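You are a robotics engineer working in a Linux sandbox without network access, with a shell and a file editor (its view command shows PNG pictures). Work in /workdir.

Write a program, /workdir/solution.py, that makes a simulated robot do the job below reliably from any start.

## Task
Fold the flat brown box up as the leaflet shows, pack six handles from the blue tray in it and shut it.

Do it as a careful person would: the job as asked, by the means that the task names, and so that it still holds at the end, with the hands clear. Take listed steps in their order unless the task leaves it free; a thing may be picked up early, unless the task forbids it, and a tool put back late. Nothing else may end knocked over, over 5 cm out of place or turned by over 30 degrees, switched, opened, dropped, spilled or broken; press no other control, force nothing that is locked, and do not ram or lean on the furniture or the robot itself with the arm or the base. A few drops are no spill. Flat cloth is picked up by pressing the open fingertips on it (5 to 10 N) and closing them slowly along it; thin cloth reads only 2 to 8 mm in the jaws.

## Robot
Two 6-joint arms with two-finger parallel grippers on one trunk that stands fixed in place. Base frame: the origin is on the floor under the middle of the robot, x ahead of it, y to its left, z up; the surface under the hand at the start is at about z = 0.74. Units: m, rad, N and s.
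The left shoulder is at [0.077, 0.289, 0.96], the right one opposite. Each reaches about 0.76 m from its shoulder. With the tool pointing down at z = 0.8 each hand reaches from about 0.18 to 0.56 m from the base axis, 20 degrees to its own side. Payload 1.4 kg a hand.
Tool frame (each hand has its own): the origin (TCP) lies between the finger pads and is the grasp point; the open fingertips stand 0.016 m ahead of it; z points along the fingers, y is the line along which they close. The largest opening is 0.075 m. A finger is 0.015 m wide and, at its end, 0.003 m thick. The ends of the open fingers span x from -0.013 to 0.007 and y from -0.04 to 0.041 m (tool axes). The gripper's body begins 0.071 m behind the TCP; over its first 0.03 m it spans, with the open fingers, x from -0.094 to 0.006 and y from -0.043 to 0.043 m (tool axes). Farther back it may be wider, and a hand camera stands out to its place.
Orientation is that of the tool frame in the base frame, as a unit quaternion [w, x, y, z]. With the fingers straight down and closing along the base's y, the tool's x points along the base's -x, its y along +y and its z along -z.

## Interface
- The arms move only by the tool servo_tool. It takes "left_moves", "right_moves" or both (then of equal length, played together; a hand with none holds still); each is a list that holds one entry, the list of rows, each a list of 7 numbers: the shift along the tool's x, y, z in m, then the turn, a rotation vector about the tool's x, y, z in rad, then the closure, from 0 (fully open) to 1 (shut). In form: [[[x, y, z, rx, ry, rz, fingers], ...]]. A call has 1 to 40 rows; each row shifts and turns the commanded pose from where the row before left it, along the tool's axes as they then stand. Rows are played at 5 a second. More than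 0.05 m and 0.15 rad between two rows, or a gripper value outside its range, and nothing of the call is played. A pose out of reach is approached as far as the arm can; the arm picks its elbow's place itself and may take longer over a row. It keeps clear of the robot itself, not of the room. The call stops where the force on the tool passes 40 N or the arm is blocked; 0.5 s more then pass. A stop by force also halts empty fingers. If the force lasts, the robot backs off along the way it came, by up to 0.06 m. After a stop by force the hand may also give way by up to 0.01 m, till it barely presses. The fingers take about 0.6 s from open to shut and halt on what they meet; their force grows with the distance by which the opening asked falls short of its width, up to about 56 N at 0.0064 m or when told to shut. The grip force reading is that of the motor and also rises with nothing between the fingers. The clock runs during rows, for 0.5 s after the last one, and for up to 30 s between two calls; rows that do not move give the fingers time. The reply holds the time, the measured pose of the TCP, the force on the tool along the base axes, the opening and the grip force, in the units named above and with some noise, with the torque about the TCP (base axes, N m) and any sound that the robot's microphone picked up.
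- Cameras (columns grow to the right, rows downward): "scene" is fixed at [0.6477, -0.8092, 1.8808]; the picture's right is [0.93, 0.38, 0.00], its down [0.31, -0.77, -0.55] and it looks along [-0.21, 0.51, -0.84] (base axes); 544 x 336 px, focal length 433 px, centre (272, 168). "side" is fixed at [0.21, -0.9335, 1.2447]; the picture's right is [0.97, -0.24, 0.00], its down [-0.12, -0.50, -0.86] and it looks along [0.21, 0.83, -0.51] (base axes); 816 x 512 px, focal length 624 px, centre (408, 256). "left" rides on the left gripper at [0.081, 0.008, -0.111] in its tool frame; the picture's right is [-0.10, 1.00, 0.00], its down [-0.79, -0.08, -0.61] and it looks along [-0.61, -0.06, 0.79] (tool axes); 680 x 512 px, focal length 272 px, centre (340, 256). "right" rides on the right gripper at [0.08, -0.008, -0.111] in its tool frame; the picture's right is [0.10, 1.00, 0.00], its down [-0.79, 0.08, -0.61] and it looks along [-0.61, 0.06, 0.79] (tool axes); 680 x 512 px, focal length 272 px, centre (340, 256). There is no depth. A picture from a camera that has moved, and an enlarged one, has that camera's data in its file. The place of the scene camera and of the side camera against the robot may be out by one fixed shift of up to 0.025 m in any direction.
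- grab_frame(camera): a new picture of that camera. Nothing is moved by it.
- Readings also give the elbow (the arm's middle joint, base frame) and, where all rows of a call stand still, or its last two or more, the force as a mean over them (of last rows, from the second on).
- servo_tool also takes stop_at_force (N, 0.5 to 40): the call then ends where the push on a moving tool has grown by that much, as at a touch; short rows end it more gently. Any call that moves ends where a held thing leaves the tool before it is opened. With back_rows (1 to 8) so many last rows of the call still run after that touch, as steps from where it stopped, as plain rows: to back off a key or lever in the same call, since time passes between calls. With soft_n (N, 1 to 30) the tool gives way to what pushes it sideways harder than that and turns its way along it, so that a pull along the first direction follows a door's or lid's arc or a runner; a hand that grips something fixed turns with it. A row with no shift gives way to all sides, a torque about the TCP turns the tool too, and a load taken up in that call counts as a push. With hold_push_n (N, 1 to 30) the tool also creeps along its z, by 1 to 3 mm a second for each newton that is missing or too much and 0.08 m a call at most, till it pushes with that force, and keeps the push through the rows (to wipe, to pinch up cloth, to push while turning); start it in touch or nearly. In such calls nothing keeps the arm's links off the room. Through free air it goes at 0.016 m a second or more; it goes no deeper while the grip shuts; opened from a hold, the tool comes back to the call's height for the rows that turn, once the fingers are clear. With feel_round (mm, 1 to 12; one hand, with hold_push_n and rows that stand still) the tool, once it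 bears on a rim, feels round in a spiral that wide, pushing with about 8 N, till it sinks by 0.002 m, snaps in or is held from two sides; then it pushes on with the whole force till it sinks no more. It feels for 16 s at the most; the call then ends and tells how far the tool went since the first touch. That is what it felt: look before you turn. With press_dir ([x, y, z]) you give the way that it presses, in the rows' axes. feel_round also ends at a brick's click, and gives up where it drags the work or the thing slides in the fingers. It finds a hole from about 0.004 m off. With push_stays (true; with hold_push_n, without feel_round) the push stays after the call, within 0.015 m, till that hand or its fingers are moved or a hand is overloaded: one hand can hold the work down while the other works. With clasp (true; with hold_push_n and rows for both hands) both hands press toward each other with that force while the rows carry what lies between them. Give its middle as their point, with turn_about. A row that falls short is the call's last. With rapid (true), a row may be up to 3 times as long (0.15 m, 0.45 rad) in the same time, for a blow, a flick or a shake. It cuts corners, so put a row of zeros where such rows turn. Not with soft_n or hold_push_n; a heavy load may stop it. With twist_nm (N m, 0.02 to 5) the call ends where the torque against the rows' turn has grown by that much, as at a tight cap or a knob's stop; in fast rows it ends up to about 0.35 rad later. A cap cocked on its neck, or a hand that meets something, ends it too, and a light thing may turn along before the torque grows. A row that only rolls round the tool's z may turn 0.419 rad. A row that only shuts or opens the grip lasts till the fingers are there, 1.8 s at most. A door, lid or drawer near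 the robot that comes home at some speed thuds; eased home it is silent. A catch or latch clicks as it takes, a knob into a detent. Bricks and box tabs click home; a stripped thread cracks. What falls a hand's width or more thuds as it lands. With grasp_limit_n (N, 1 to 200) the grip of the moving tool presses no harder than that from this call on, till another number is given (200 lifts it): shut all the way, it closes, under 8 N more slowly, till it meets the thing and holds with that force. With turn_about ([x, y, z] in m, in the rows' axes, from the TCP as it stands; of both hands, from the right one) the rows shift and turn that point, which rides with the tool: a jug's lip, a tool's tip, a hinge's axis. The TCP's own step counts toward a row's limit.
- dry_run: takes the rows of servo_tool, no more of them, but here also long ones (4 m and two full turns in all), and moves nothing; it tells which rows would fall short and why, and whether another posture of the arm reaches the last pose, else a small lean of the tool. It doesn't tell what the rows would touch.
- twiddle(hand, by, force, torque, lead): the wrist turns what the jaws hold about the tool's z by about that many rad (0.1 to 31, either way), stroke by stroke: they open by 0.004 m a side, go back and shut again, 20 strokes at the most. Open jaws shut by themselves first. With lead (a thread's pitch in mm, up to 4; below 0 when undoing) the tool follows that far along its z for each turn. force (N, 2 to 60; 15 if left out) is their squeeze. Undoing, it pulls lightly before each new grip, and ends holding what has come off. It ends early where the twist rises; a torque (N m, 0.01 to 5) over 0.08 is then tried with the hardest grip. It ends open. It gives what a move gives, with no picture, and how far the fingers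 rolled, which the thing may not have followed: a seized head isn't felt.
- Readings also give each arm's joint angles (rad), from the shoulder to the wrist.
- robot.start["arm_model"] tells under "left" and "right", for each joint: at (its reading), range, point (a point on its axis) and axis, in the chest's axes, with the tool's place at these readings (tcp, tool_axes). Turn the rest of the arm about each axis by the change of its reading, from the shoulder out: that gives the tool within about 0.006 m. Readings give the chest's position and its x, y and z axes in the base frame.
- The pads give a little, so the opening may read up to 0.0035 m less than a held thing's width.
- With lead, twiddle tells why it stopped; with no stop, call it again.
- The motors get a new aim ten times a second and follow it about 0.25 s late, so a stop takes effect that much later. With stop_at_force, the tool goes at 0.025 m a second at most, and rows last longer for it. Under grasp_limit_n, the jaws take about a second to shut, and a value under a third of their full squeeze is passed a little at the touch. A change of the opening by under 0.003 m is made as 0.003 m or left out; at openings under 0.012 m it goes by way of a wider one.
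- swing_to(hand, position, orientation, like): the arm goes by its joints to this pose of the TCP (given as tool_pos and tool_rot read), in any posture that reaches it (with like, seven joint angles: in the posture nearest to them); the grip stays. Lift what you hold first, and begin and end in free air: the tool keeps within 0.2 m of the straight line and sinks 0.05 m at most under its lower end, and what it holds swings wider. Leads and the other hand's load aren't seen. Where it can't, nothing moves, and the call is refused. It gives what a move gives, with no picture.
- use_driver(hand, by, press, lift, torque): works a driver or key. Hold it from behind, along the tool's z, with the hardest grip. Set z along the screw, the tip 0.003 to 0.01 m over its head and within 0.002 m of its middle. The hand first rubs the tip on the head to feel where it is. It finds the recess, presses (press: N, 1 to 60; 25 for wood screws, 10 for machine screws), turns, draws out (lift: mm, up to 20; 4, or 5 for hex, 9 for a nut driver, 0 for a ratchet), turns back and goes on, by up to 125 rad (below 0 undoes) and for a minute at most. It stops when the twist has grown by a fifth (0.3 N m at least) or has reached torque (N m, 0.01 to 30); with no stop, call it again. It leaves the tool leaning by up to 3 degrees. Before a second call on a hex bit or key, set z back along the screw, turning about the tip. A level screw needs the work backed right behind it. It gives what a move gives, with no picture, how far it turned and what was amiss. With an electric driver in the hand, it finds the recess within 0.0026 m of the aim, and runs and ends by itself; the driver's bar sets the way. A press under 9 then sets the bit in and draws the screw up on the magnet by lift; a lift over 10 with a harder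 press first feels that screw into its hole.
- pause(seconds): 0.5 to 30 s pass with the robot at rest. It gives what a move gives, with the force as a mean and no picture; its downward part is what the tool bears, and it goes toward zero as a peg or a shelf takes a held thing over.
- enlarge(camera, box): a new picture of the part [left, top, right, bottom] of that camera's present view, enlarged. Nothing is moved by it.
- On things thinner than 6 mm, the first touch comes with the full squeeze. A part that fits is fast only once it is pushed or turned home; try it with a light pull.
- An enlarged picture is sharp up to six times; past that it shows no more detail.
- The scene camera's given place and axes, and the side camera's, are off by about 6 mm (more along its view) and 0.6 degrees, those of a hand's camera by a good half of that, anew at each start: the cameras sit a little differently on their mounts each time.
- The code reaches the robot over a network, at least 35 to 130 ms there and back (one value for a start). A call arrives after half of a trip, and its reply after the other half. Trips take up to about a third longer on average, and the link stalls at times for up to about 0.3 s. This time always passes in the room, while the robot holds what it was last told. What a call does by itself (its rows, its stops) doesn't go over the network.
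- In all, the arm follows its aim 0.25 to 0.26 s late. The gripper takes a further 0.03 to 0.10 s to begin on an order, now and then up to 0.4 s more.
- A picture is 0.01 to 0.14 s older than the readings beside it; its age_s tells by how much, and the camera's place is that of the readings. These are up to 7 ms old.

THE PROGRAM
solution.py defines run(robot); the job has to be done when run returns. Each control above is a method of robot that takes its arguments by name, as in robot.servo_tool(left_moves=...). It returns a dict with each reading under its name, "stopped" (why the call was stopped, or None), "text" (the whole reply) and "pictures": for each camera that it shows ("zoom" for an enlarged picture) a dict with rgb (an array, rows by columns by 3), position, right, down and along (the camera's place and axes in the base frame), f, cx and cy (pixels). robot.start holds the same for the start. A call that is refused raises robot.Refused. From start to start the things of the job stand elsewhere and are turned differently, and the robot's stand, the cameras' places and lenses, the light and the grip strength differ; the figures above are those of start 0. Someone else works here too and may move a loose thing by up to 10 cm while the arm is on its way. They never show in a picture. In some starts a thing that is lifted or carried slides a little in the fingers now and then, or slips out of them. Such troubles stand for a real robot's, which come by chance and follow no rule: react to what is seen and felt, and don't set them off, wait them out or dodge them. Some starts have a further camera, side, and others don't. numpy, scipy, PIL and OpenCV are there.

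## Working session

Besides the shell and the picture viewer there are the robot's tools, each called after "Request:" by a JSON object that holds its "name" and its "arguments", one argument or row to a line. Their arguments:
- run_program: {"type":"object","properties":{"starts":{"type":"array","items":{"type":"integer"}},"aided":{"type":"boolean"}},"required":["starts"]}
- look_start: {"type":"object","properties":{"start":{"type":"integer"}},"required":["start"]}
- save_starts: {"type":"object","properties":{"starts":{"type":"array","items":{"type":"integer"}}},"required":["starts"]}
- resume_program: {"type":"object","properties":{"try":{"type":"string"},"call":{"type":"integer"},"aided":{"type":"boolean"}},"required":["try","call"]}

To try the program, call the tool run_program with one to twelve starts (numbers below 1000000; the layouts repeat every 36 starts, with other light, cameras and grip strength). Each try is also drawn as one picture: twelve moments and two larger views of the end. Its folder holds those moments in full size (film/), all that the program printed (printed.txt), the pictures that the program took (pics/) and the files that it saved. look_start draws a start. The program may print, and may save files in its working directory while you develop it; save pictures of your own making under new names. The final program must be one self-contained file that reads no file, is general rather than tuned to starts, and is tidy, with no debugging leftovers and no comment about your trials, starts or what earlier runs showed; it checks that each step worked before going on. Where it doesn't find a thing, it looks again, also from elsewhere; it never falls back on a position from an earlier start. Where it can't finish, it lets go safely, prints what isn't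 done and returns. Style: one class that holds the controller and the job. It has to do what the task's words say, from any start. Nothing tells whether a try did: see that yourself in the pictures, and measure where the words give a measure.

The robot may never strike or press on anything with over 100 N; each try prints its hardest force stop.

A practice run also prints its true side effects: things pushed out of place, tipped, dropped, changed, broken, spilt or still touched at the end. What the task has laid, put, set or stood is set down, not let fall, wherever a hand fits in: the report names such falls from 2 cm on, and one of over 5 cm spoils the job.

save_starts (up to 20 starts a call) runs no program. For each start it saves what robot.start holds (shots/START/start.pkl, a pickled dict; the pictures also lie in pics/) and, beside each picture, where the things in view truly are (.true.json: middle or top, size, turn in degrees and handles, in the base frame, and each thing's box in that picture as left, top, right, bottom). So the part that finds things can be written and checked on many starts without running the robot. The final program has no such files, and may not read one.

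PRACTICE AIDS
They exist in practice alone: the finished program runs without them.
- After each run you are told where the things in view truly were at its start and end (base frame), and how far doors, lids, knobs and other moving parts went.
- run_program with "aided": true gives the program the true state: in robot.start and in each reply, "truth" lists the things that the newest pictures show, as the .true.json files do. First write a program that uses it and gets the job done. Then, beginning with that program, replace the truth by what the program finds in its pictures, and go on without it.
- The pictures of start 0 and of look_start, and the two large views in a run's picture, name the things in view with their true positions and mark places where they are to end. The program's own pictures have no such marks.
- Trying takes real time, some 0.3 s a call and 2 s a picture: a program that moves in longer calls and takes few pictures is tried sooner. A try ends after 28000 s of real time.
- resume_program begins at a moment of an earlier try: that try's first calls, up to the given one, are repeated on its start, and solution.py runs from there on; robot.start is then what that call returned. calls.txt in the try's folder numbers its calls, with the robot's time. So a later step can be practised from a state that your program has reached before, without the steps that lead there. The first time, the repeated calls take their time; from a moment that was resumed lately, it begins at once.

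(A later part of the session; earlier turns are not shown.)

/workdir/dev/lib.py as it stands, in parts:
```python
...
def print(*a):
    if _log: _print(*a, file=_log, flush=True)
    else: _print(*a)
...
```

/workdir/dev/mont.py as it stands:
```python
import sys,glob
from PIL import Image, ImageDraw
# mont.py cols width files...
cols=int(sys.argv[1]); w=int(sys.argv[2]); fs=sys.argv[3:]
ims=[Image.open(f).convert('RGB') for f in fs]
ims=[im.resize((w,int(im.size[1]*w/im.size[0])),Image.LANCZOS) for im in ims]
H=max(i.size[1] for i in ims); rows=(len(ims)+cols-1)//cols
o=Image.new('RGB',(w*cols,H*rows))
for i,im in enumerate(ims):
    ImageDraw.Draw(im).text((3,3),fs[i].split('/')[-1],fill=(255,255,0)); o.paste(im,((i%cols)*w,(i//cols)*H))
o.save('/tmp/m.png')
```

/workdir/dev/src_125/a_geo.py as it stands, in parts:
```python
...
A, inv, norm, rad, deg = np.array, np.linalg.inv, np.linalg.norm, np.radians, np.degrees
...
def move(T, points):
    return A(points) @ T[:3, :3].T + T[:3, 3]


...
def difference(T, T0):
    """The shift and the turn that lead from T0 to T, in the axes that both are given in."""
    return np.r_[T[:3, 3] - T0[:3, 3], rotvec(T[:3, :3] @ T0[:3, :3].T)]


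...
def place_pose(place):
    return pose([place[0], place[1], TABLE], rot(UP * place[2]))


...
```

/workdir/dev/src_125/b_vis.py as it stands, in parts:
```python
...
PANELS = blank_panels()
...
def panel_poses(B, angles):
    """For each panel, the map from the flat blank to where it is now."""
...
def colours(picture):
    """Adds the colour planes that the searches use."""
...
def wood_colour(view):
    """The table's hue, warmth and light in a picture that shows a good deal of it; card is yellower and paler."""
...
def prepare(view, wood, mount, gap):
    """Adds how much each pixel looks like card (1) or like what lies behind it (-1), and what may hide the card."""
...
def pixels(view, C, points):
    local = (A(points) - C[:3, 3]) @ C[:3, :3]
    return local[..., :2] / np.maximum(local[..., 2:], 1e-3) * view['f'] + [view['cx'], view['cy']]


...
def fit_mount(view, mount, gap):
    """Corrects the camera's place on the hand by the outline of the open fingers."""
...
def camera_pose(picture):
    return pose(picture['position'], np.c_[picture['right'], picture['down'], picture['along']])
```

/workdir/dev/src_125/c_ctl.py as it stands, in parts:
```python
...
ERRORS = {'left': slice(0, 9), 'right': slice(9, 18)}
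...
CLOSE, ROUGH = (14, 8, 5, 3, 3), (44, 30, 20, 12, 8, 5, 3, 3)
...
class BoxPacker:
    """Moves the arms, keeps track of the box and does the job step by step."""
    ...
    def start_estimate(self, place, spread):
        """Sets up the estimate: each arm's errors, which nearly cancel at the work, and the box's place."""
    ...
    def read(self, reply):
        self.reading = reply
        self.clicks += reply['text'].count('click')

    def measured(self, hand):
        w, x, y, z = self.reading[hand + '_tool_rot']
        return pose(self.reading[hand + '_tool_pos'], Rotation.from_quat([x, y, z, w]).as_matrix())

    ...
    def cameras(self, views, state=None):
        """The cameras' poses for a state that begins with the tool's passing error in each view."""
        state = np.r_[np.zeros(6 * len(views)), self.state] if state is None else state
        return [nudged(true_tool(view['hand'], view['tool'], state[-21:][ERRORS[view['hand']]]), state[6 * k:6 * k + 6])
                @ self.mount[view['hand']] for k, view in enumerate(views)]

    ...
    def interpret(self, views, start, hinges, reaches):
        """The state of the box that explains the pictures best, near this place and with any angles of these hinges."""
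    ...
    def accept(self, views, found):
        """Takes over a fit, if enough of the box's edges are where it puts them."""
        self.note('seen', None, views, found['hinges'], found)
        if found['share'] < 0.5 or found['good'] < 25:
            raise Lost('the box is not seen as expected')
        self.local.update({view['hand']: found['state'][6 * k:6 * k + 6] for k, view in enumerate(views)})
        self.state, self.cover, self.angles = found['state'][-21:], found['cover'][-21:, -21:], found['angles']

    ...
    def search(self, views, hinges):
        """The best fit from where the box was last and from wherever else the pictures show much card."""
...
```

View /workdir/runs/125_start42/film.png

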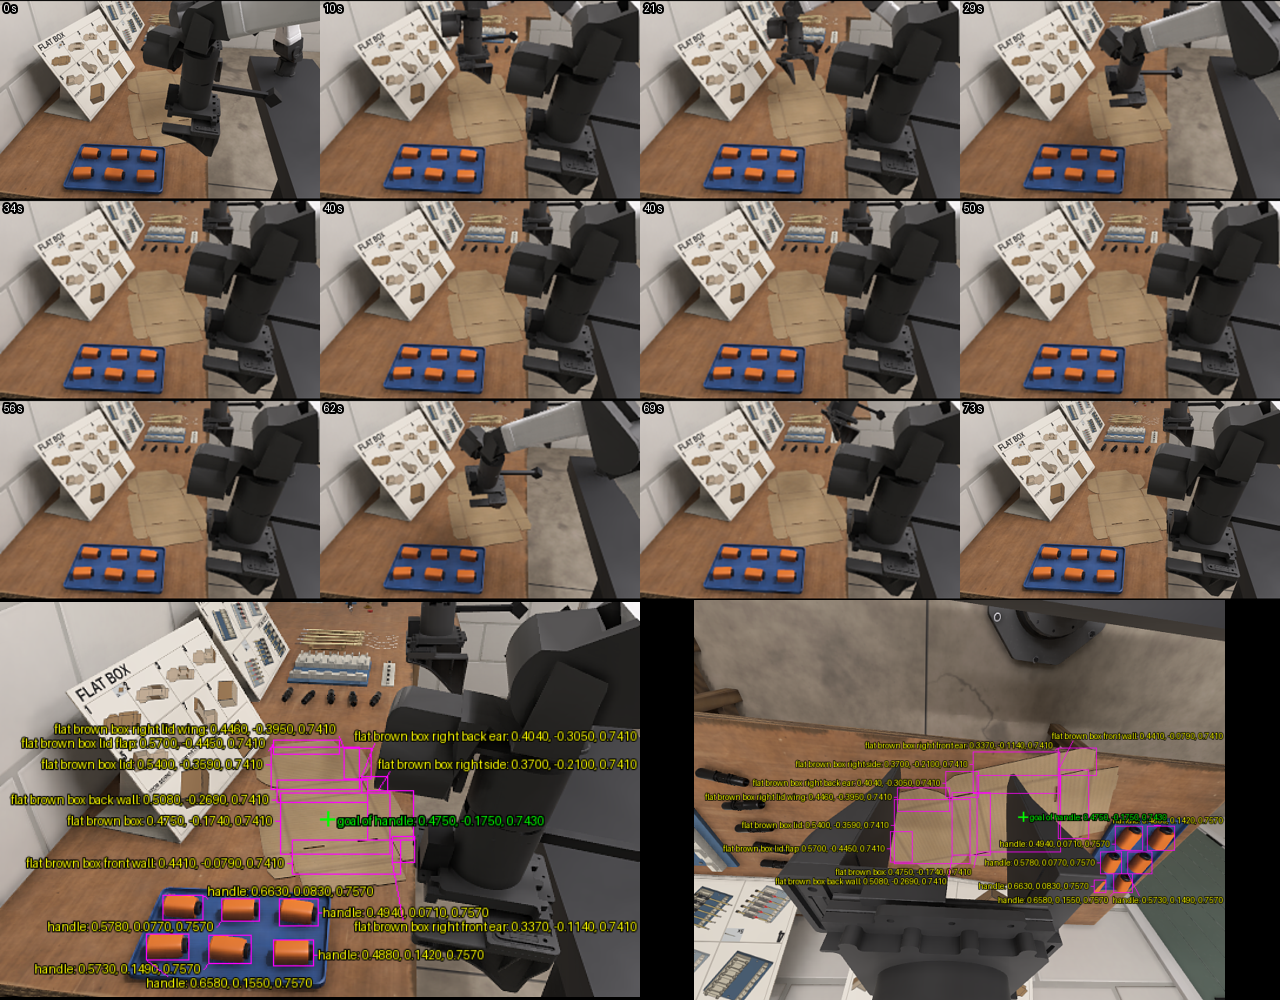

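View /workdir/runs/125_start79/film.png

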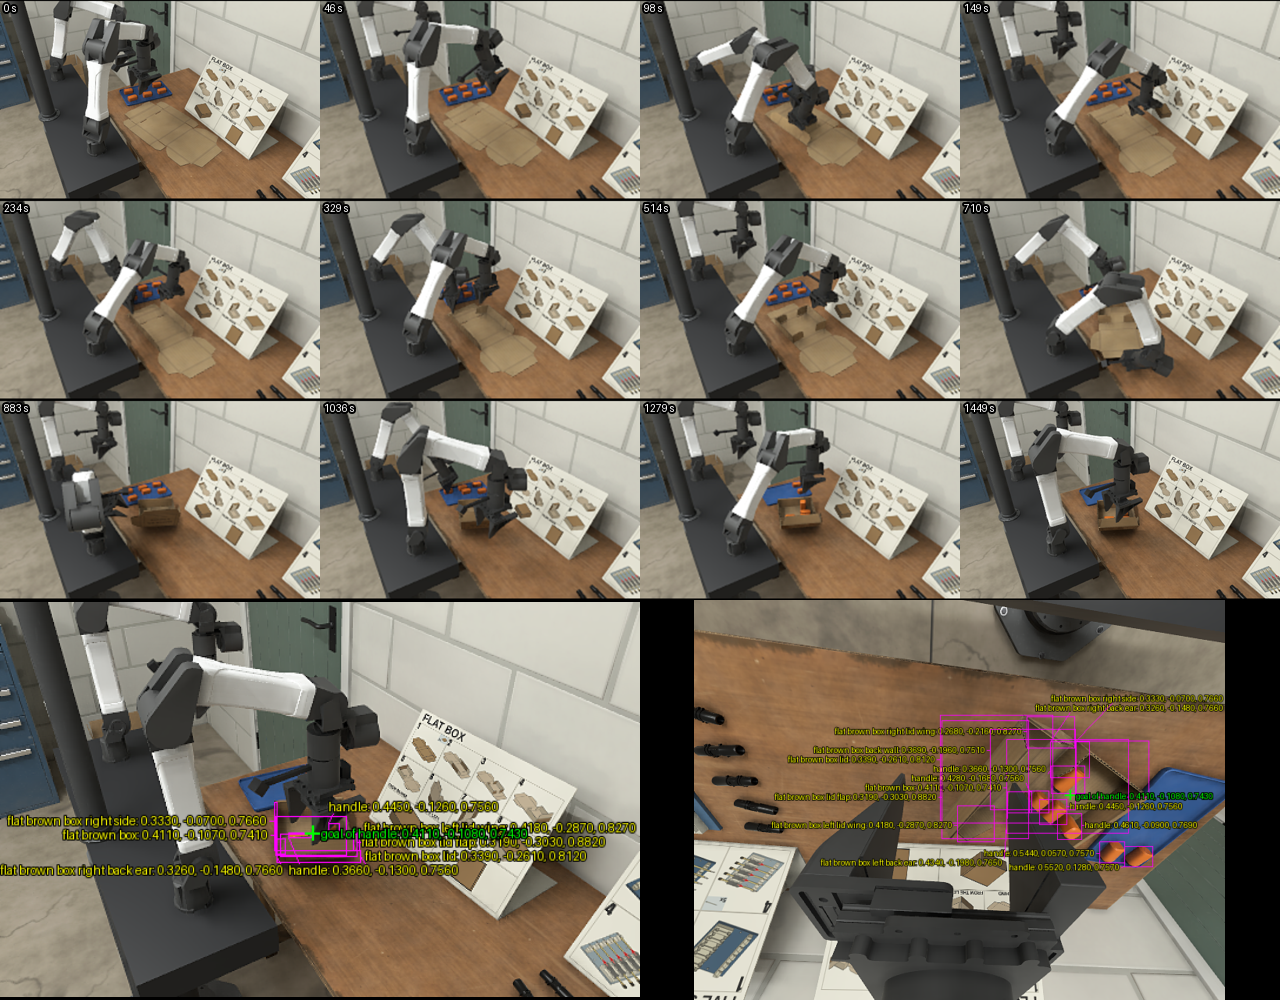

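```bash
cd /workdir; P=runs/125_start42/pics; Q=runs/125_start79/pics; python3 dev/mont.py 3 560 $P/000_left.png $P/015_left.png $P/011_right.png $Q/703_right.png $Q/731_right.png $Q/734_right.png $Q/737_right.png $Q/748_right.png $Q/758_right.png $Q/783_right.png $Q/786_right.png $Q/789_right.png; grep -n "CALIBRATION\|VANTAGES" -A3 src/c_ctl.py | head -14; grep -n "def wood_colour" -A22 src/b_vis.py; grep -n "def colours" -A22 src/b_vis.py;  grep -n "def picture" -A22 src/c_ctl.py; grep -n "def find_handles" -B25 -A42 src/b_vis.py; sed -n 670,740p runs/125_start79/calls.txt | tr '\n' ';' | sed 's/ s servo_tool//g'
```

```text
15:VANTAGES = (('right', (-125, -40, 225), 0, 25), ('left', (-60, 170, 205), -60, 25))
16:CALIBRATION = {'right': (((0, 0, 130), -UP, [-1, 0, 0]), ((0, -30, 100), [0.3, 0, -1], [0, -1, 0]), ((0, -30, 100), [0, 0.3, -1], [-0.3, 1, 0])),
17-               'left': (((0, 110, 110), [0, -0.4, -1], [-1, 0, 0]), ((0, 130, 100), [0, -0.5, -1], [-0.3, 1, 0]))}
18-SIDES = ['near side', 'far side']
19-EARS = ['far front ear', 'far back ear', 'near back ear', 'near front ear']
--
449:            views = [self.view_from(hand, np.add(point, shift), *lean) for hand, point, *lean in VANTAGES
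450-                     if hand == 'right' or hand in self.calibrated]
451-            self.doubt(6, 3)
452-            try:
131:def wood_colour(view):
132-    """The table's hue, warmth and light in a picture that shows a good deal of it; card is yellower and paler."""
133-    hue = cv2.GaussianBlur(view['hue'], (0, 0), 2)
134-    lit = cv2.erode(np.uint8(view['brown'] & (view['warmth'] > 0.36)), np.ones((11, 11))) > 0
135-    counts, steps = np.histogram(hue[lit], 50, (-0.25, 0.25))
136-    first = np.argmax(counts > min(1500, counts.max() / 4))
137-    wood = lit & (abs(hue - steps[first + counts[first:first + 5].argmax()] - 0.005) < 0.025)
138-    return [float(np.median(view[plane][wood])) for plane in ('hue', 'warmth', 'light')]
139-
140-
141-def prepare(view, wood, mount, gap):
142-    """Adds how much each pixel looks like card (1) or like what lies behind it (-1), and what may hide the card."""
143-    black = (view['warmth'] < wood[1] - 0.2) & (view['light'] < wood[2] - 0.35) & ~view['blue']
144-    lit = np.clip((view['light'] - wood[2] + 1.5) / 0.6, 0, 1)
145-    hidden = cv2.morphologyEx(np.uint8(black & (lit > 0.1)), cv2.MORPH_OPEN, np.ones((5, 5)))
146-    for k in (1, -1):
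147-        cv2.fillConvexPoly(hidden, cv2.convexHull(np.int32(pixels(view, mount, (FINGER + [0, gap / 2, 0]) * [1, k, 1]))), 1)
148-    other = cv2.dilate(hidden | (view['orange'] & (lit > 0.8)), np.ones((5, 5)))
149-    card = lit * np.clip(np.minimum((view['hue'] - wood[0]) / 0.04 - 1, (view['warmth'] - wood[1] + 0.2) / 0.05), -1.2, 1.2)
150-    shrunk = lambda plane: cv2.resize(plane, None, fx=0.25, fy=0.25, interpolation=cv2.INTER_AREA)
151-    grip = np.clip((view['warmth'] - wood[1] - 0.07) / 0.07, -1, 1) * np.where(view['orange'], lit, lit ** 3)
152-    return dict(view, card=card, other=other, handle=np.where(hidden > 0, 0, grip), coarse=np.clip(1.5 * shrunk(card), -1, 1) * shrunk(1 - other))
153-
120:def colours(picture):
121-    """Adds the colour planes that the searches use."""
122-    rgb = cv2.GaussianBlur(picture['rgb'].astype(np.float32), (0, 0), 0.8)
123-    red, green, blue = rgb[..., 0], rgb[..., 1], rgb[..., 2]
124-    orange = (red - blue > 0.64 * red + 2) & (green < 0.63 * red)
125-    brown = (red - blue > 0.2 * red + 3) & (green > blue) & ~orange
126-    hue = (green - (red + blue) / 2) / np.maximum(red - blue, 8) - np.maximum(red - 150, 0) / 1600
127-    return dict(picture, hue=hue, light=np.log(rgb.mean(2) + 6), brown=brown,
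128-                orange=orange, blue=blue - red > 0.3 * blue + 5, warmth=(red - blue) / (red + 1))
129-
130-
131-def wood_colour(view):
132-    """The table's hue, warmth and light in a picture that shows a good deal of it; card is yellower and paler."""
133-    hue = cv2.GaussianBlur(view['hue'], (0, 0), 2)
134-    lit = cv2.erode(np.uint8(view['brown'] & (view['warmth'] > 0.36)), np.ones((11, 11))) > 0
135-    counts, steps = np.histogram(hue[lit], 50, (-0.25, 0.25))
136-    first = np.argmax(counts > min(1500, counts.max() / 4))
137-    wood = lit & (abs(hue - steps[first + counts[first:first + 5].argmax()] - 0.005) < 0.025)
138-    return [float(np.median(view[plane][wood])) for plane in ('hue', 'warmth', 'light')]
139-
140-
141-def prepare(view, wood, mount, gap):
142-    """Adds how much each pixel looks like card (1) or like what lies behind it (-1), and what may hide the card."""
373:    def picture(self, hand):
374-        view, gap = colours(self.robot.grab_frame(camera=hand)['pictures'][hand]), self.gap(hand) / 1000
375-        if hand not in self.mount:
376-            self.mount[hand] = fit_mount(view, inv(self.measured(hand)) @ camera_pose(view), gap)
377-            self.wood[hand] = wood_colour(view)
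378-        return dict(prepare(view, self.wood[hand], self.mount[hand], gap), hand=hand, tool=self.measured(hand))
379-
380-    def cameras(self, views, state=None):
381-        """The cameras' poses for a state that begins with the tool's passing error in each view."""
382-        state = np.r_[np.zeros(6 * len(views)), self.state] if state is None else state
383-        return [nudged(true_tool(view['hand'], view['tool'], state[-21:][ERRORS[view['hand']]]), state[6 * k:6 * k + 6])
384-                @ self.mount[view['hand']] for k, view in enumerate(views)]
385-
386-    def fit(self, views, place, angles, hinges, reaches):
387-        """Fits the box to pictures from a guess, and tells how well the outcome explains them."""
388-        state = np.r_[np.zeros(6 * len(views)), self.state[:-3], place]
389-        cover, jump = np.diag(np.r_[np.tile(LOCAL_SPREAD, len(views)) ** 2, np.zeros(21)]), place - self.state[-3:]
390-        cover[-21:, -21:] = self.cover
391-        cover[-3:, -3:] += np.diag(jump ** 2 + norm(jump[:2]) ** 2 * A([0.3, 0.3, 10]))
392-        parents = [parent for name in hinges for parent in PANELS[name]['chain']]
393-        free = {name: 8 if name in hinges else 3 if name in parents else 0.5 + (angles[name] > 5) for name in HINGES}
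394-        found = fit_box(views, lambda x: self.cameras(views, x), state, cover, angles, free, reaches)
395-        shots, box = list(zip(views, self.cameras(views, found['state']))), (place_pose(found['state'][-3:]), found['angles'])
311-    motions = [-swing[:3] - cross(swing[3:], P - C[:3, 3]) for swing in swings]
312-    motions += [A([1.0, 0, 0]), A([0, 1.0, 0]), cross(UP, P - B[:3, 3])]
313-    for name, T in zip(HINGES, poses[1:]):
314-        moved = np.isin(edges['panel'], carried_by(name))
315-        motions.append(cross(T[:3, :3] @ PANELS[name]['axis'], P - move(T, PANELS[name]['point'])) * moved[:, None])
316-    J = np.stack([np.sum(pull * motion, 1) for motion in motions], 1)
317-    return J, *edge_misses(view, edges, reach), edges['worth'], edges['outline']
318-
319-
320-def edge_misses(view, edges, reach):
321-    """How far across itself each edge lies from the likeliest edge in the picture, and how clear that one is."""
322-    offsets, response = edge_response(view, edges, reach)
323-    rows, last = np.arange(len(response)), len(offsets) - 2
324-    j = np.clip((np.minimum(response, 1.0) + 0.1 * response - 0.2 * abs(offsets) / reach).argmax(1), 1, last)
325-    for _ in range(3):
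326-        j = np.clip(j + (response[rows, j + 1] > response[rows, j]) - (response[rows, j - 1] > response[rows, j]), 1, last)
327-    a, b, c = response[rows, j - 1], response[rows, j], response[rows, j + 1]
328-    return offsets[j] + np.clip(0.25 * (a - c) / np.minimum(a - 2 * b + c, -1e-6), -0.5, 0.5), b
329-
330-
331-HANDLE_HEIGHT = TABLE + 0.017
332-HANDLE = A([(x, y * k, z) for along, girth in ((17, 14), (21, 9)) for y in (along,) for k in (1, -1)
333-            for x, z in girth * A([(np.cos(a), np.sin(a)) for a in rad(np.arange(22.5, 360, 45))]) * 1.1])[:, [1, 0, 2]] / 1000
334-
335-
336:def find_handles(view, C):
337-    """The handles in a picture, as x, y, z and heading; each is fitted to the largest orange patch that is left."""
338-    def covered(handle):
339-        outline = cv2.convexHull(np.int32(pixels(view, C, move(pose(handle[:3], rot(UP * handle[3])), HANDLE)) * 8 - 4))
340-        outline -= 8 * A([u - half, v - half], np.int32)
341-        return cv2.fillConvexPoly(np.zeros((2 * half, 2 * half), np.uint8), outline, 1, shift=3) > 0
342-
343-    def climb(handle):
344-        score = lambda tried: window[covered(tried)].sum()
345-        for size in (8, 4, 4, 2, 2, 1, 1, 0.5):
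346-            for way in (mm(1, 0, 0, 0), mm(0, 1, 0, 0), A([0, 0, 0, 0.05])):
347-                handle = max((handle + k * size * way for k in (0, 1, -1)), key=score)
348-        return score(handle), handle
349-
350-    half, found = 110, []
351-    left = cv2.copyMakeBorder(np.float32(view['handle']), *[half] * 4, cv2.BORDER_CONSTANT, value=0)
352-    for _ in range(14):
353-        depth = cv2.distanceTransform(cv2.morphologyEx(np.uint8(left > 0.5), cv2.MORPH_CLOSE, np.ones((3, 3))), cv2.DIST_L2, 3)
354-        v, u = A(np.unravel_index(depth.argmax(), depth.shape)) - half
355-        if depth.max() < 4:
356-            break
357-        window, ray = left[v:v + 2 * half, u:u + 2 * half], C[:3, :3] @ [u - view['cx'], v - view['cy'], view['f']]
358-        centre = C[:3, 3] + ray * (HANDLE_HEIGHT - C[2, 3]) / min(ray[2], -1)
359-        score, handle = max((climb(np.r_[centre, heading]) for heading in rad([-60, -15, 30, 75])), key=lambda tried: tried[0])
360-        inside = covered(handle)
361-        if score > 0.4 * inside.sum() > 80:
362-            found.append(handle)
363-        window[cv2.dilate(np.uint8(inside), np.ones((3, 3))) > 0] = 0
364-        cv2.circle(window, (half, half), int(depth.max()), 0, -1)
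365-    return found
366-
367-
368-FINGER = A([[6.3, 23.3, -60], [6.3, 23.4, -50], [6.3, 15.6, -31], [6.3, 7.5, -12], [6.3, 2.6, 15.3], [6.3, 0, 15.3],
369-            [-5.7, 0, 15.3], [-23.4, 0, -8], [-42.9, 0, -38]]) / 1000
370-
371-
372-def fit_mount(view, mount, gap):
373-    """Corrects the camera's place on the hand by the outline of the open fingers."""
374-    points, ways = [], []
375-    for k in (1, -1):
376-        corners = (FINGER + [0, gap / 2, 0]) * [1, k, 1]
377-        for a, b, count in zip(corners, corners[1:], (1, 5, 5, 8, 2, 4, 6, 6)):
378-            points += [a + (b - a) * t for t in (np.arange(count) + 0.5) / count]
670 1234.9 s grab_frame;671 1237.7;672 1239.7;673 1239.7 s grab_frame;674 1242.0;675 1246.2;676 1246.2 s grab_frame;677 1248.9;678 1251.9;679 1251.9 s grab_frame;680 1253.3;681 1254.8;682 1255.8;683 1256.8;684 1258.3;685 1259.2;686 1260.2;687 1261.8;688 1262.9;689 1265.7;690 1265.7 s grab_frame;691 1267.9;692 1268.8;693 1269.8;694 1271.7;695 1273.4;696 1274.7;697 1276.7;698 1278.6;699 1278.7 s grab_frame;700 1282.4;701 1282.4 s grab_frame;702 1285.0;703 1285.1 s grab_frame;704 1287.1;705 1287.1 s grab_frame;706 1289.7;707 1289.8 s grab_frame;708 1292.4;709 1297.6;710 1297.7 s grab_frame;711 1299.7;712 1300.7;713 1301.6;714 1302.6;715 1304.0;716 1305.5;717 1306.5;718 1307.2;719 1308.2;720 1309.5;721 1309.5 s grab_frame;722 1312.4;723 1314.4;724 1314.4 s grab_frame;725 1316.8;726 1320.3;727 1320.4 s grab_frame;728 1323.1;729 1326.6;730 1326.7 s grab_frame;731 1328.9;732 1332.3;733 1332.3 s grab_frame;734 1335.0;735 1338.8;736 1338.8 s grab_frame;737 1341.1;738 1344.7;739 1344.7 s grab_frame;740 1347.4;
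```

View /tmp/m.png

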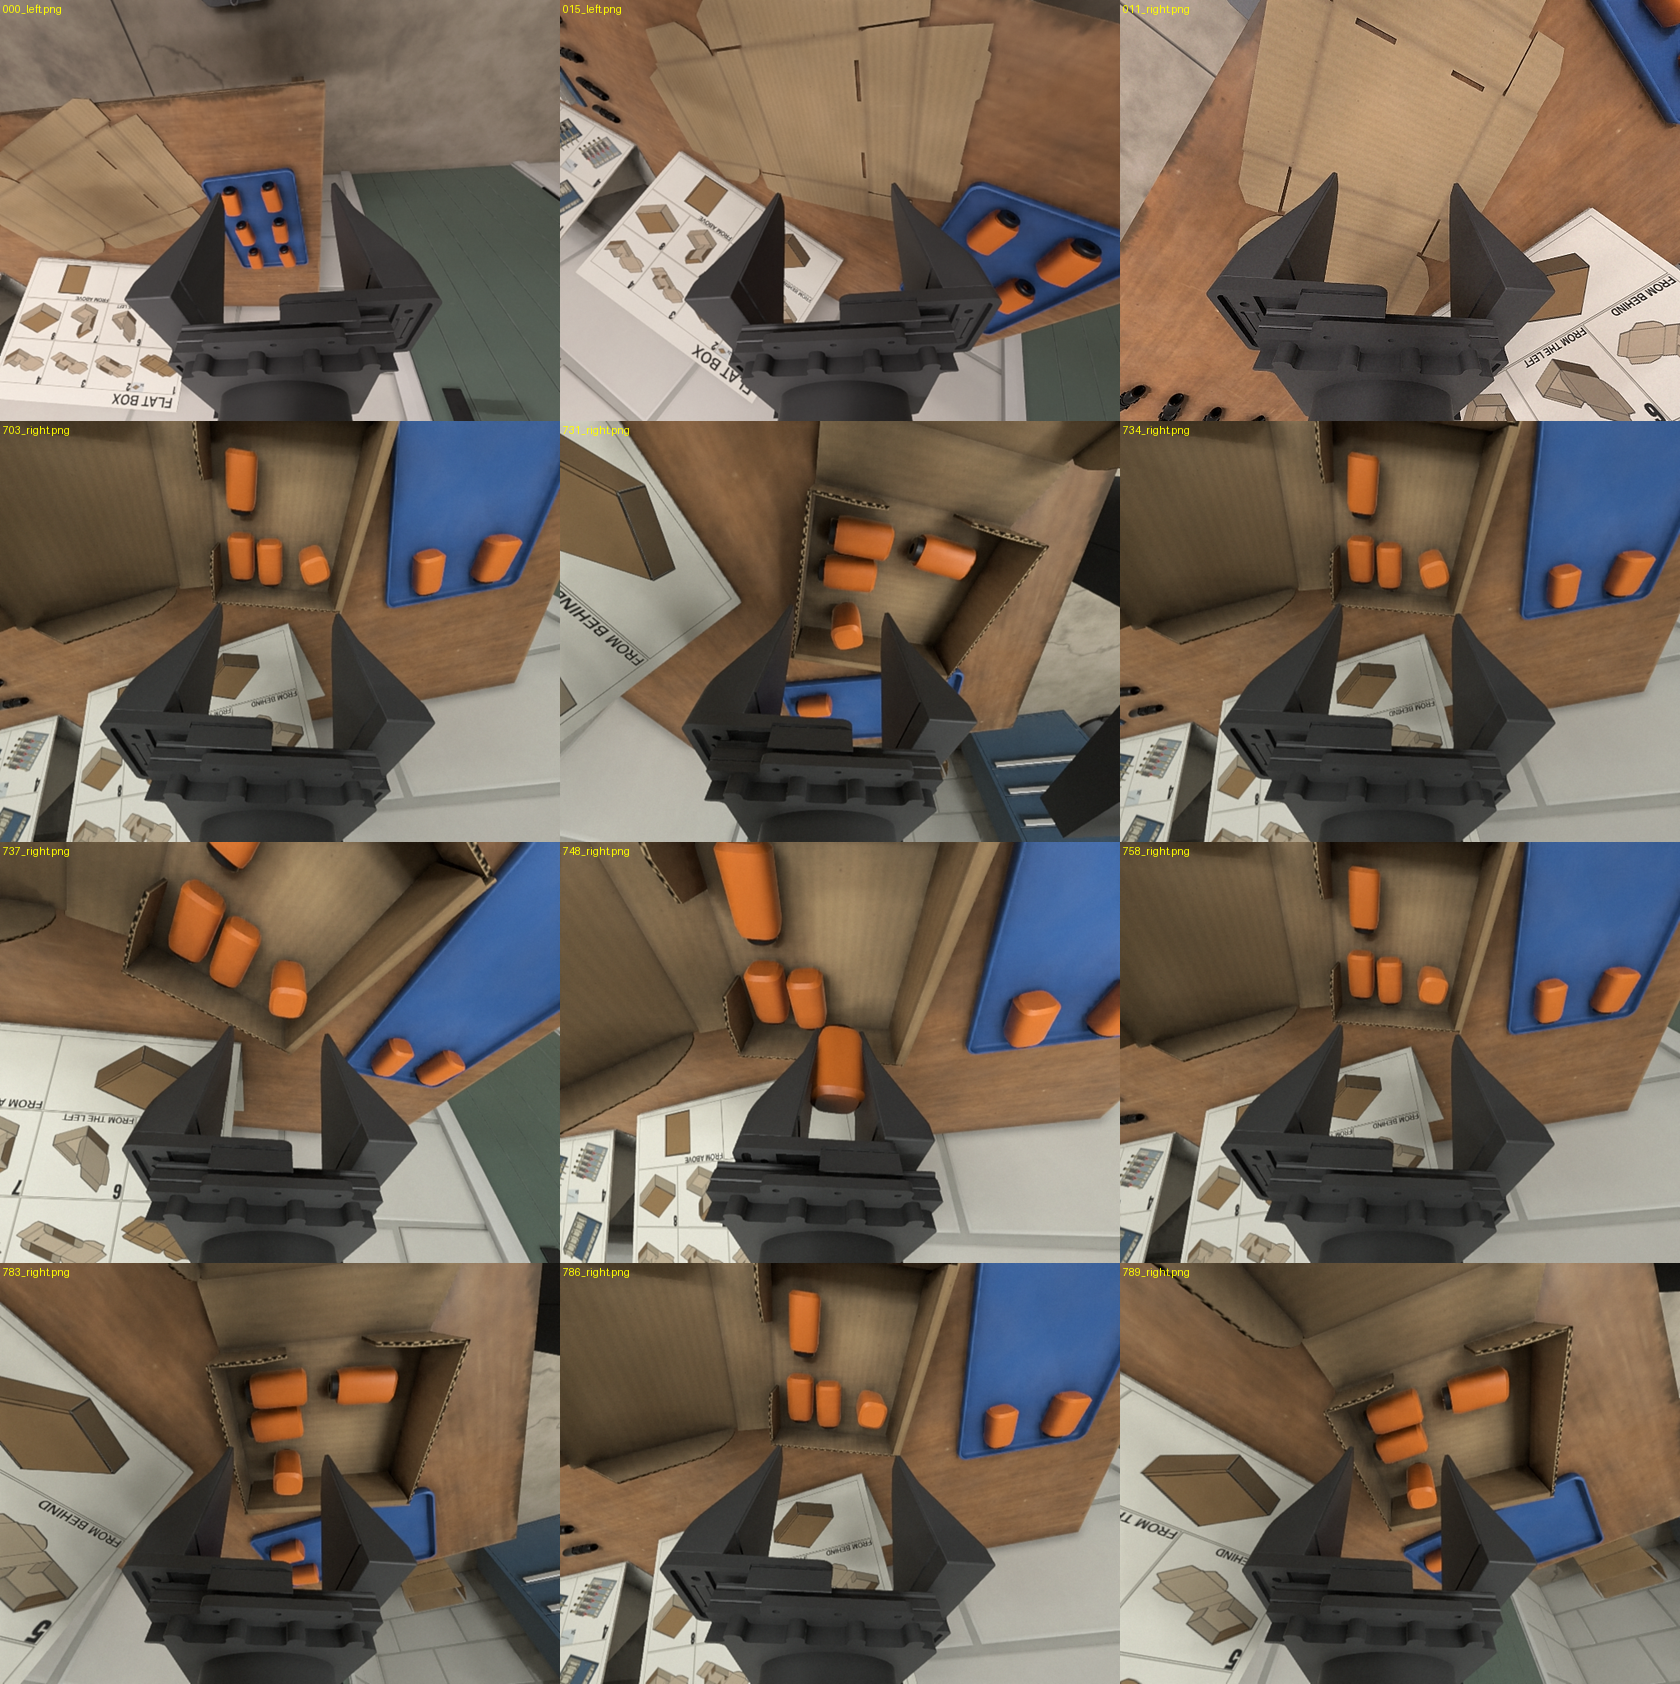

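```bash
cd /workdir; cat > /tmp/d42.py <<'E'
import sys,json,pickle,glob,os
from PIL import Image
exec(''.join(open('/workdir/src/'+f).read() for f in ('a_geo.py','b_vis.py')))
def load(p):
    j=json.load(open(p[:-3]+'json')); return dict(j,rgb=np.array(Image.open(p).convert('RGB')))
for r in sorted(glob.glob('/workdir/runs/125_*')):
    out=[]
    for h in ('right','left'):
        p=sorted(glob.glob(r+'/pics/*_%s.png'%h))[1]
        out+=[np.round(wood_colour(colours(load(p))),3), np.round(wood_colour(colours(load(r+'/pics/000_%s.png'%h))),3)]
    print(r[-8:],*out)
v=colours(load('/workdir/runs/125_start42/pics/015_left.png'))
hue = cv2.GaussianBlur(v['hue'], (0, 0), 2)
lit = cv2.erode(np.uint8(v['brown'] & (v['warmth'] > 0.36)), np.ones((11, 11))) > 0
print(np.histogram(hue[lit], 50, (-0.25, 0.25))[0])
for n,(x,y) in dict(card=(280,100),wood=(600,120),wood2=(60,130)).items(): print(n,[round(float(v[k][y-5:y+5,x-5:x+5].mean()),3) for k in ('hue','warmth','light','brown','orange')])
print(open('/workdir/runs/125_start42/pics/015_left.json').read())
E
python3 /tmp/d42.py; cat dev/where.py; grep -n "SLOTS =" src/*.py; grep -n "LOCAL_SPREAD =\|ROUGH\b.*=\|ARM_SPREAD\|self.cover =" src/*.py; sed -n 395,397p src/c_ctl.py
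```

```text
start147 [-0.059  0.507  4.551] [-0.058  0.507  4.597] [-0.05   0.484  4.711] [-0.036  0.467  4.892]
_start36 [-0.053  0.479  4.474] [-0.053  0.486  4.471] [-0.071  0.488  4.552] [-0.066  0.481  4.63 ]
_start42 [-0.107  0.497  4.921] [-0.103  0.497  4.898] [-0.085  0.497  4.627] [-0.081  0.49   4.72 ]
_start44 [-0.051  0.511  4.547] [-0.05   0.507  4.593] [-0.071  0.519  4.752] [-0.073  0.499  4.994]
_start45 [-0.054  0.505  4.579] [-0.053  0.496  4.635] [-0.044  0.488  4.477] [-0.04   0.476  4.718]
_start48 [-0.067  0.507  4.664] [-0.065  0.503  4.654] [-0.073  0.514  4.713] [-0.068  0.513  4.679]
_start50 [-0.012  0.489  4.711] [-0.009  0.479  4.828] [-0.032  0.493  4.583] [-0.016  0.475  4.698]
_start55 [-0.073  0.521  4.762] [-0.071  0.521  4.721] [-0.042  0.452  4.784] [-0.036  0.464  4.732]
_start68 [-0.022  0.486  4.804] [-0.021  0.489  4.768] [0.019 0.398 4.964] [0.025 0.403 4.961]
_start69 [-0.079  0.47   4.868] [-0.075  0.479  4.829] [-0.039  0.466  4.404] [-0.039  0.461  4.688]
_start77 [-0.068  0.446  4.783] [-0.066  0.441  4.741] [-0.054  0.407  4.741] [-0.05   0.408  4.779]
_start79 [-0.022  0.483  4.782] [-0.028  0.478  4.844] [-0.017  0.45   4.758] [-0.008  0.449  4.784]
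[    0     0     0     0     0     0     0     0     0     0     0     0
     0     1  2620 13150 34028 14310  2265   919   513   511   638   795
  2303  4029 16423 40010 14917    71     0     0     0     0     0     0
     0     0     0     0     0     0     0     0     0     0     0     0
     0     0]
card [0.025, 0.387, 4.91, 1.0, 0.0]
wood [-0.086, 0.52, 4.59, 1.0, 0.0]
wood2 [-0.083, 0.432, 4.564, 1.0, 0.0]
{"position": [0.3431, -0.0418, 0.9727], "right": [-0.2094, 0.9, -0.3823], "down": [0.6781, 0.4154, 0.6064], "along": [0.7045, -0.1323, -0.6972], "f": 272.2, "cx": 340.0, "cy": 256.0, "age_s": 0.052}
import sys,json,pickle
exec(''.join(open('/workdir/src/'+f).read() for f in ('a_geo.py','b_vis.py','c_ctl.py','d_job.py')))
run,i=sys.argv[1],int(sys.argv[1].split('start')[1])
class R: start=pickle.load(open('/workdir/shots/%d/start.pkl'%i,'rb'))
def load(n):
    j=json.load(open('/workdir/runs/%s/pics/%s.json'%(run,n))); j={k:A(v) if isinstance(v,list) else v for k,v in j.items()}
    return dict(j,rgb=cv2.imread('/workdir/runs/%s/pics/%s.png'%(run,n))[...,::-1].copy())
d=BoxPacker(R); nom={}
for h in HANDS:
    v=colours(R.start['pictures'][h]); nom[h]=inv(d.measured(h))@camera_pose(v); d.mount[h]=fit_mount(v,nom[h],.075); d.wood[h]=wood_colour(v)
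d.angles.update(eval(sys.argv[2])); d.start_estimate(A([.41,-.22,0]),[.05,.07,.25])
for group in sys.argv[3:]:
    views=[]
    for n in group.split(','):
        h=n.split('_')[1]; v=colours(load(n)); T=camera_pose(v)@inv(nom[h])
        views.append(dict(prepare(v,d.wood[h],d.mount[h],.075),hand=h,tool=T))
    f=d.search(views,[]); print(group,np.round(f['state'][-3:]*[1000,1000,57.3]),round(f['share'],2))
    B=place_pose(f['state'][-3:])
    for n in os.environ.get('T','').split() if (os:=__import__('os')) else ():
        h=n.split('_')[1]; T=inv(B)@camera_pose(load(n))@inv(nom[h])@TIP; print('  ',n,np.round(T[:3,3]*1000),'z',np.round(T[:3,2],2),'x',np.round(T[:3,0],2))
src/c_ctl.py:45:SLOTS = [(u, v) for u in (37, -37) for v in (-40, 36, -2)]
src/c_ctl.py:6:LOCAL_SPREAD = np.r_[[0.0008] * 3, [rad(0.35)] * 3]
src/c_ctl.py:14:CLOSE, ROUGH = (14, 8, 5, 3, 3), (44, 30, 20, 12, 8, 5, 3, 3)
src/c_ctl.py:84:        self.state, self.cover = np.r_[np.zeros(18), place], np.diag(np.r_[np.zeros(18), spread] ** 2)
        shots, box = list(zip(views, self.cameras(views, found['state']))), (place_pose(found['state'][-3:]), found['angles'])
        return dict(found, hinges=hinges, shots=shots, score=sum(area_score(*shot, *box) + edge_score(*shot, *box, None, 2) for shot in shots))
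```

```bash
cd /workdir; Q=runs/125_start79/pics; python3 dev/mont.py 3 480 $Q/680_right.png $Q/683_right.png $Q/694_right.png $Q/769_right.png $Q/780_right.png $Q/848_right.png; sed -n 624,647p runs/125_start79/calls.txt | tr '\n' ';' | sed 's/ s servo_tool//g'
```

```text
624 1171.4;625 1173.8;626 1173.8 s grab_frame;627 1176.1;628 1177.9;629 1178.8;630 1179.8;631 1181.3;632 1182.3;633 1183.2;634 1184.6;635 1185.7;636 1188.7;637 1188.7 s grab_frame;638 1191.2;639 1192.1;640 1193.1;641 1195.0;642 1196.5;643 1197.8;644 1199.8;645 1201.8;646 1201.8 s grab_frame;647 1205.6;
```

View /tmp/m.png

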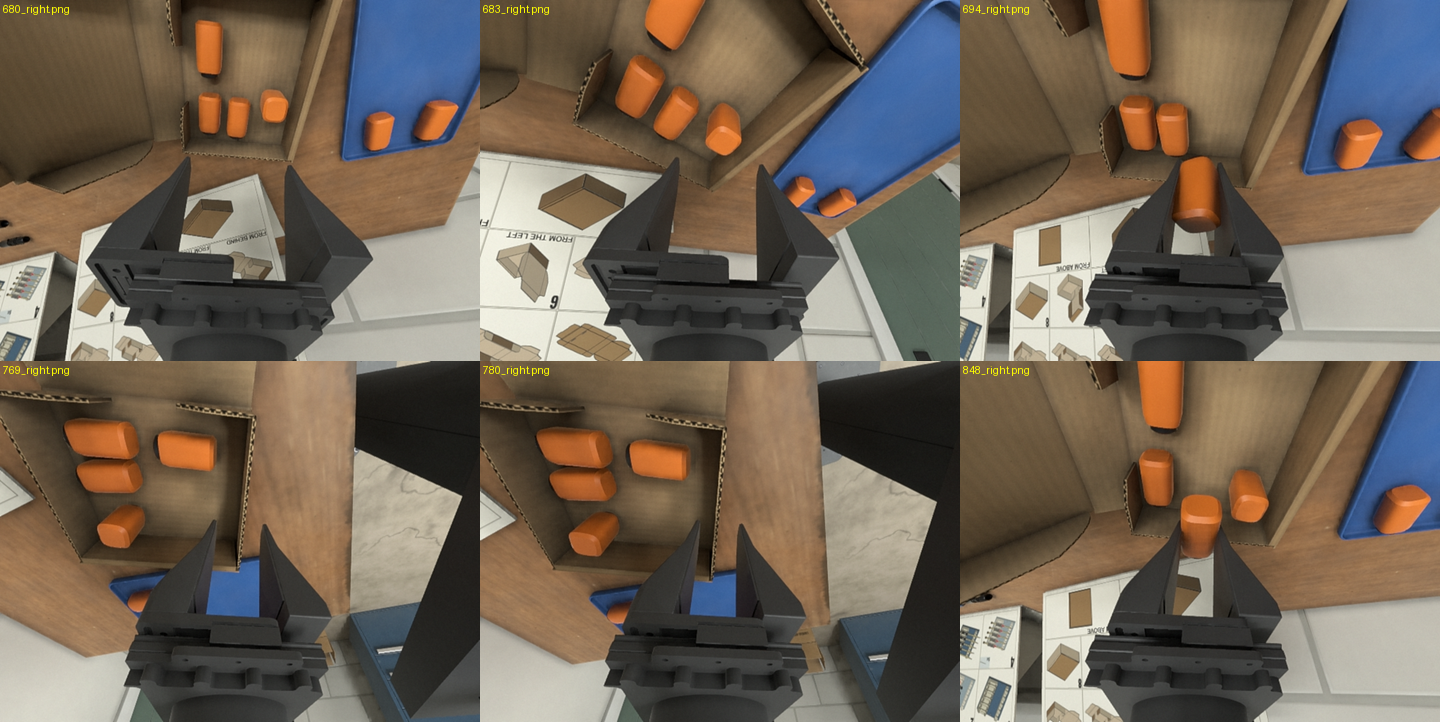

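```bash
cd /workdir; Q=runs/125_start79/pics; python3 dev/mont.py 4 420 $Q/600_left.png $Q/611_left.png $Q/616_right.png $Q/631_left.png $Q/640_right.png $Q/651_left.png $Q/660_right.png $Q/673_left.png; cat > /tmp/r42.py <<'E'
import sys,json,pickle
exec(''.join(open('/workdir/src/'+f).read() for f in ('a_geo.py','b_vis.py','c_ctl.py','d_job.py')))
run='125_start42'
class R: start=pickle.load(open('/workdir/shots/6/start.pkl','rb'))
def load(n):
    j=json.load(open('/workdir/runs/%s/pics/%s.json'%(run,n))); j={k:A(v) if isinstance(v,list) else v for k,v in j.items()}
    return dict(j,rgb=cv2.imread('/workdir/runs/%s/pics/%s.png'%(run,n))[...,::-1].copy())
d=BoxPacker(R); nom={}
for h,n in (('right','003_right'),('left','015_left')):
    nom[h]=inv(d.measured(h))@camera_pose(R.start['pictures'][h]); v=colours(load(n)); d.mount[h]=fit_mount(v,nom[h],.075); d.wood[h]=wood_colour(v)
    print(h,np.round(difference(nom[h],d.mount[h])*[1e3,1e3,1e3,57,57,57],1), np.round(difference(nom[h],fit_mount(colours(load('000_'+h)),nom[h],.075))*[1e3,1e3,1e3,57,57,57],1))
def view(n):
    h=n.split('_')[1]; v=colours(load(n)); return dict(prepare(v,d.wood[h],d.mount[h],.075),hand=h,tool=camera_pose(v)@inv(nom[h]))
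def show(n,f): print(n,np.round(f['state'][-3:]*[1000,1000,57.3]),'share %.2f good %.0f score %.0f'%(f['share'],f['good'],f['score']), np.round(f['state'][-21:][ERRORS[n.split('_')[1]]]*1000))
d.start_estimate(A([.41,-.22,0]),[.05,.07,.25])
vs=[view('003_right')]; f=d.search(vs,[]); show('003_right',f); d.accept(vs,f)
for n in ('006_right','008_right','011_right','015_left'):
    vs=[view(n)]; f=d.interpret(vs,d.state[-3:].copy(),(),ROUGH); show(n,f)
    if 'right' in n: d.accept(vs,f)
im=vs[0]['rgb'][...,::-1].copy()
for st,col in ((None,(255,0,0)),(f['state'],(0,0,255))):
    C=d.cameras(vs,st)[0]; B=place_pose((d.state if st is None else st)[-3:])
    for name,T in panel_poses(B,d.angles).items():
        P=PANELS[name].get('outline')
        cv2.polylines(im,[np.int32(pixels(vs[0],C,move(T,np.c_[P[:,:2],np.zeros(len(P))])))],True,col,1)
cv2.imwrite('/tmp/o.png',im)
print(np.round(np.sqrt(np.diag(d.cover))*1000))
E
python3 /tmp/r42.py; sed -n 1,13p src/c_ctl.py; sed -n 80,92p src/c_ctl.py; grep -n "def true_tool" -A14 src/*.py; grep -n "def fit_box" -A32 src/b_vis.py
```

```text
right [ 3.2 -3.7  0.4 -0.   0.2  0.2] [ 3.2 -3.6  0.5 -0.   0.2  0.2]
left [-5.5 -3.4  1.6  0.1  0.2 -0. ] [-5.5 -3.5  1.8  0.1  0.2 -0. ]
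003_right [ 479. -171.   19.] share 0.96 good 126 score 189 [ -0. -28.  41.  26.  -3.  -5.  16.   4.  -4.]
006_right [ 477. -170.   20.] share 0.95 good 112 score 437 [  0. -34.  41.  30.  -2. -11.  16.   4.  -4.]
008_right [ 477. -170.   20.] share 0.97 good 102 score 359 [ -0. -35.  38.  33.  -1. -13.  16.   4.  -5.]
011_right [ 476. -170.   20.] share 0.95 good 107 score 358 [ -0. -36.  39.  35.  -1. -13.  16.   4.  -5.]
015_left [ 475. -167.   20.] share 0.42 good 61 score 211 [ -1. -26.  41.  46.  48.  14.  17. -42.  11.]

# ---------------------------------------------------------------- the controller and the job

ERRORS = {'left': slice(0, 9), 'right': slice(9, 18)}
PARK = {'left': pose([0.27, 0.27, 0.96], axes(-UP, [-1, 0, 0])), 'right': pose([0.27, -0.33, 0.96], axes(-UP, [-1, 0, 0]))}
LOCAL_SPREAD = np.r_[[0.0008] * 3, [rad(0.35)] * 3]
TRAVEL_HEIGHT, THINGS_TOP = TABLE + 0.11, TABLE + 0.032
MAP_STEP = 0.005
MAP = np.stack(np.meshgrid(np.arange(0.15, 0.8, MAP_STEP), np.arange(-0.7, 0.4, MAP_STEP), TABLE, indexing='ij'), -1)[:, :, 0]
# Where the box is best within the arms' reach (x, y, turn): for the work on its walls, on its lid and on its near wing.
WALL_STATION, LID_STATION, WING_STATION = A([0.39, -0.185, rad(4)]), A([0.41, -0.11, rad(-26)]), A([0.44, -0.14, rad(-12)])
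FULL_WIDTH = 75
# How far across itself an edge is sought in each round of a fit (pixels), and from where the whole box is seen.
    # ------------------------------------------------------------ what is known

    def start_estimate(self, place, spread):
        """Sets up the estimate: each arm's errors, which nearly cancel at the work, and the box's place."""
        self.state, self.cover = np.r_[np.zeros(18), place], np.diag(np.r_[np.zeros(18), spread] ** 2)
        work = pose([place[0], place[1], TABLE + 0.02], axes(-UP, [-1, 0, 0]))
        for hand, part in ERRORS.items():
            site = work if hand == 'right' else pose([0, 0.15, 0]) @ work
            self.state[part][:6] = JOINT_OFFSET
            spread = np.diag(np.r_[JOINT_SPREAD, [0.004 if hand == 'right' else 0.012] * 3])
            spread[6:, :6] = -posture(hand, site)['J'][:3] * JOINT_SPREAD
            self.state[part][6:] = -posture(hand, site)['J'][:3] @ JOINT_OFFSET
            self.cover[part, part] = spread @ spread.T
src/a_geo.py:163:def true_tool(hand, reading, errors):
src/a_geo.py-164-    """Where the TCP is when it is read at this pose."""
src/a_geo.py-165-    arm = posture(hand, reading)
src/a_geo.py-166-    return pose(errors[6:]) @ forward(hand, arm['q'] + errors[:6] + sag(reading, arm['J'])) @ FINGER_SET
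src/a_geo.py-167-
src/a_geo.py-168-
src/a_geo.py-169-HAND_BALLS = A([
src/a_geo.py-170-    (0, 0, 8, 7), (-4, 0, -8, 11), (-14, 0, -2, 6), (-22, 0, -14, 8), (-8, 0, -28, 17), (-32, 0, -32, 11),
src/a_geo.py-171-    (-12, 0, -50, 25), (-45, 0, -50, 22),
src/a_geo.py-172-    (-78, 0, -52, 17), (-12, 25, -75, 20), (-12, -25, -75, 20), (-45, 25, -75, 20), (-45, -25, -75, 20),
src/a_geo.py-173-    (-78, 25, -78, 20), (-78, -25, -78, 20), (-44, 0, -110, 34), (-44, 0, -145, 34), (-44, 0, -178, 34),
src/a_geo.py-174-    (20, 0, -118, 10), (50, 0, -115, 10), (80, 0, -111, 20)]) / 1000
src/a_geo.py-175-ARM_MARGIN = np.repeat(mm(-3, 4, -5, 12), (15, 3, 3, 13))[:, None] * [0, 0, 0, 1]
src/a_geo.py-176-BODY_MARGIN = np.repeat(mm(-5, 2, -15, -9, -18, -5), (7, 8, 3, 2, 1, 3))[:, None] * [0, 0, 0, 1]
src/a_geo.py-177-
279:def fit_box(views, cameras, state, cover, angles, free, reaches):
280-    """Fits the state and the hinges (free gives their spreads in degrees) to the pictures.
281-
282-    The state ends with the box's place; cameras gives the cameras' poses for a state.
283-    """
284-    count = len(state)
285-    prior = np.r_[state, rad([angles[name] for name in HINGES])]
286-    known = np.diag(np.r_[np.zeros(count), rad([free[name] for name in HINGES]) ** -2.0])
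287-    known[:count, :count] = inv(cover)
288-    x, start = prior.copy(), cameras(state)
289-    swings = A([[difference(*pair) / 1e-5 for pair in zip(cameras(state + step), start)] for step in np.eye(count)[:-3] * 1e-5])
290-    for reach in reaches:
291-        rows = [edge_rows(view, C, swings[:, k], place_pose(x[count - 3:count]), angles, reach)
292-                for k, (view, C) in enumerate(zip(views, cameras(x[:count])))]
293-        J, miss, strength, worth, outline = (np.concatenate(part) for part in zip(*rows))
294-        trust = (strength > 0.5) * worth * np.where(outline, 1, 0.3) / max(1.5, reach / 2) ** 2
295-        change = np.zeros(len(x))
296-        for _ in range(5):
297-            weight = trust / (1 + ((miss - J @ change) / max(0.8, reach / 4)) ** 2)
298-            information = J.T @ (J * weight[:, None]) + known
299-            change = np.linalg.solve(information, J.T @ (weight * miss) + known @ (prior - x))
300-        x += change
301-        angles = dict(zip(HINGES, deg(x[count:])))
302-    good = float(worth @ ((strength > 0.5) & (abs(miss - J @ change) < 1.5)))
303-    return dict(state=x[:count], cover=inv(information)[:count, :count], angles=angles, good=good, share=good / (worth.sum() + 1))
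304-
305-
306-def edge_rows(view, C, swings, B, angles, reach):
307-    """For each edge in view: how it moves with the state and the hinges, and its miss, clearness, worth and kind."""
308-    edges, poses = visible_edges(view, C, B, angles)
309-    P = edges['point']
310-    pull = np.stack([np.sum((pixels(view, C, P + e) - edges['uv']) * edges['out'], 1) / 1e-5 for e in np.eye(3) * 1e-5], 1)
311-    motions = [-swing[:3] - cross(swing[3:], P - C[:3, 3]) for swing in swings]Traceback (most recent call last):
  File "/tmp/r42.py", line 25, in <module>
    cv2.polylines(im,[np.int32(pixels(vs[0],C,move(T,np.c_[P[:,:2],np.zeros(len(P))])))],True,col,1)
                                                           ~^^^^^^
TypeError: 'NoneType' object is not subscriptable
```

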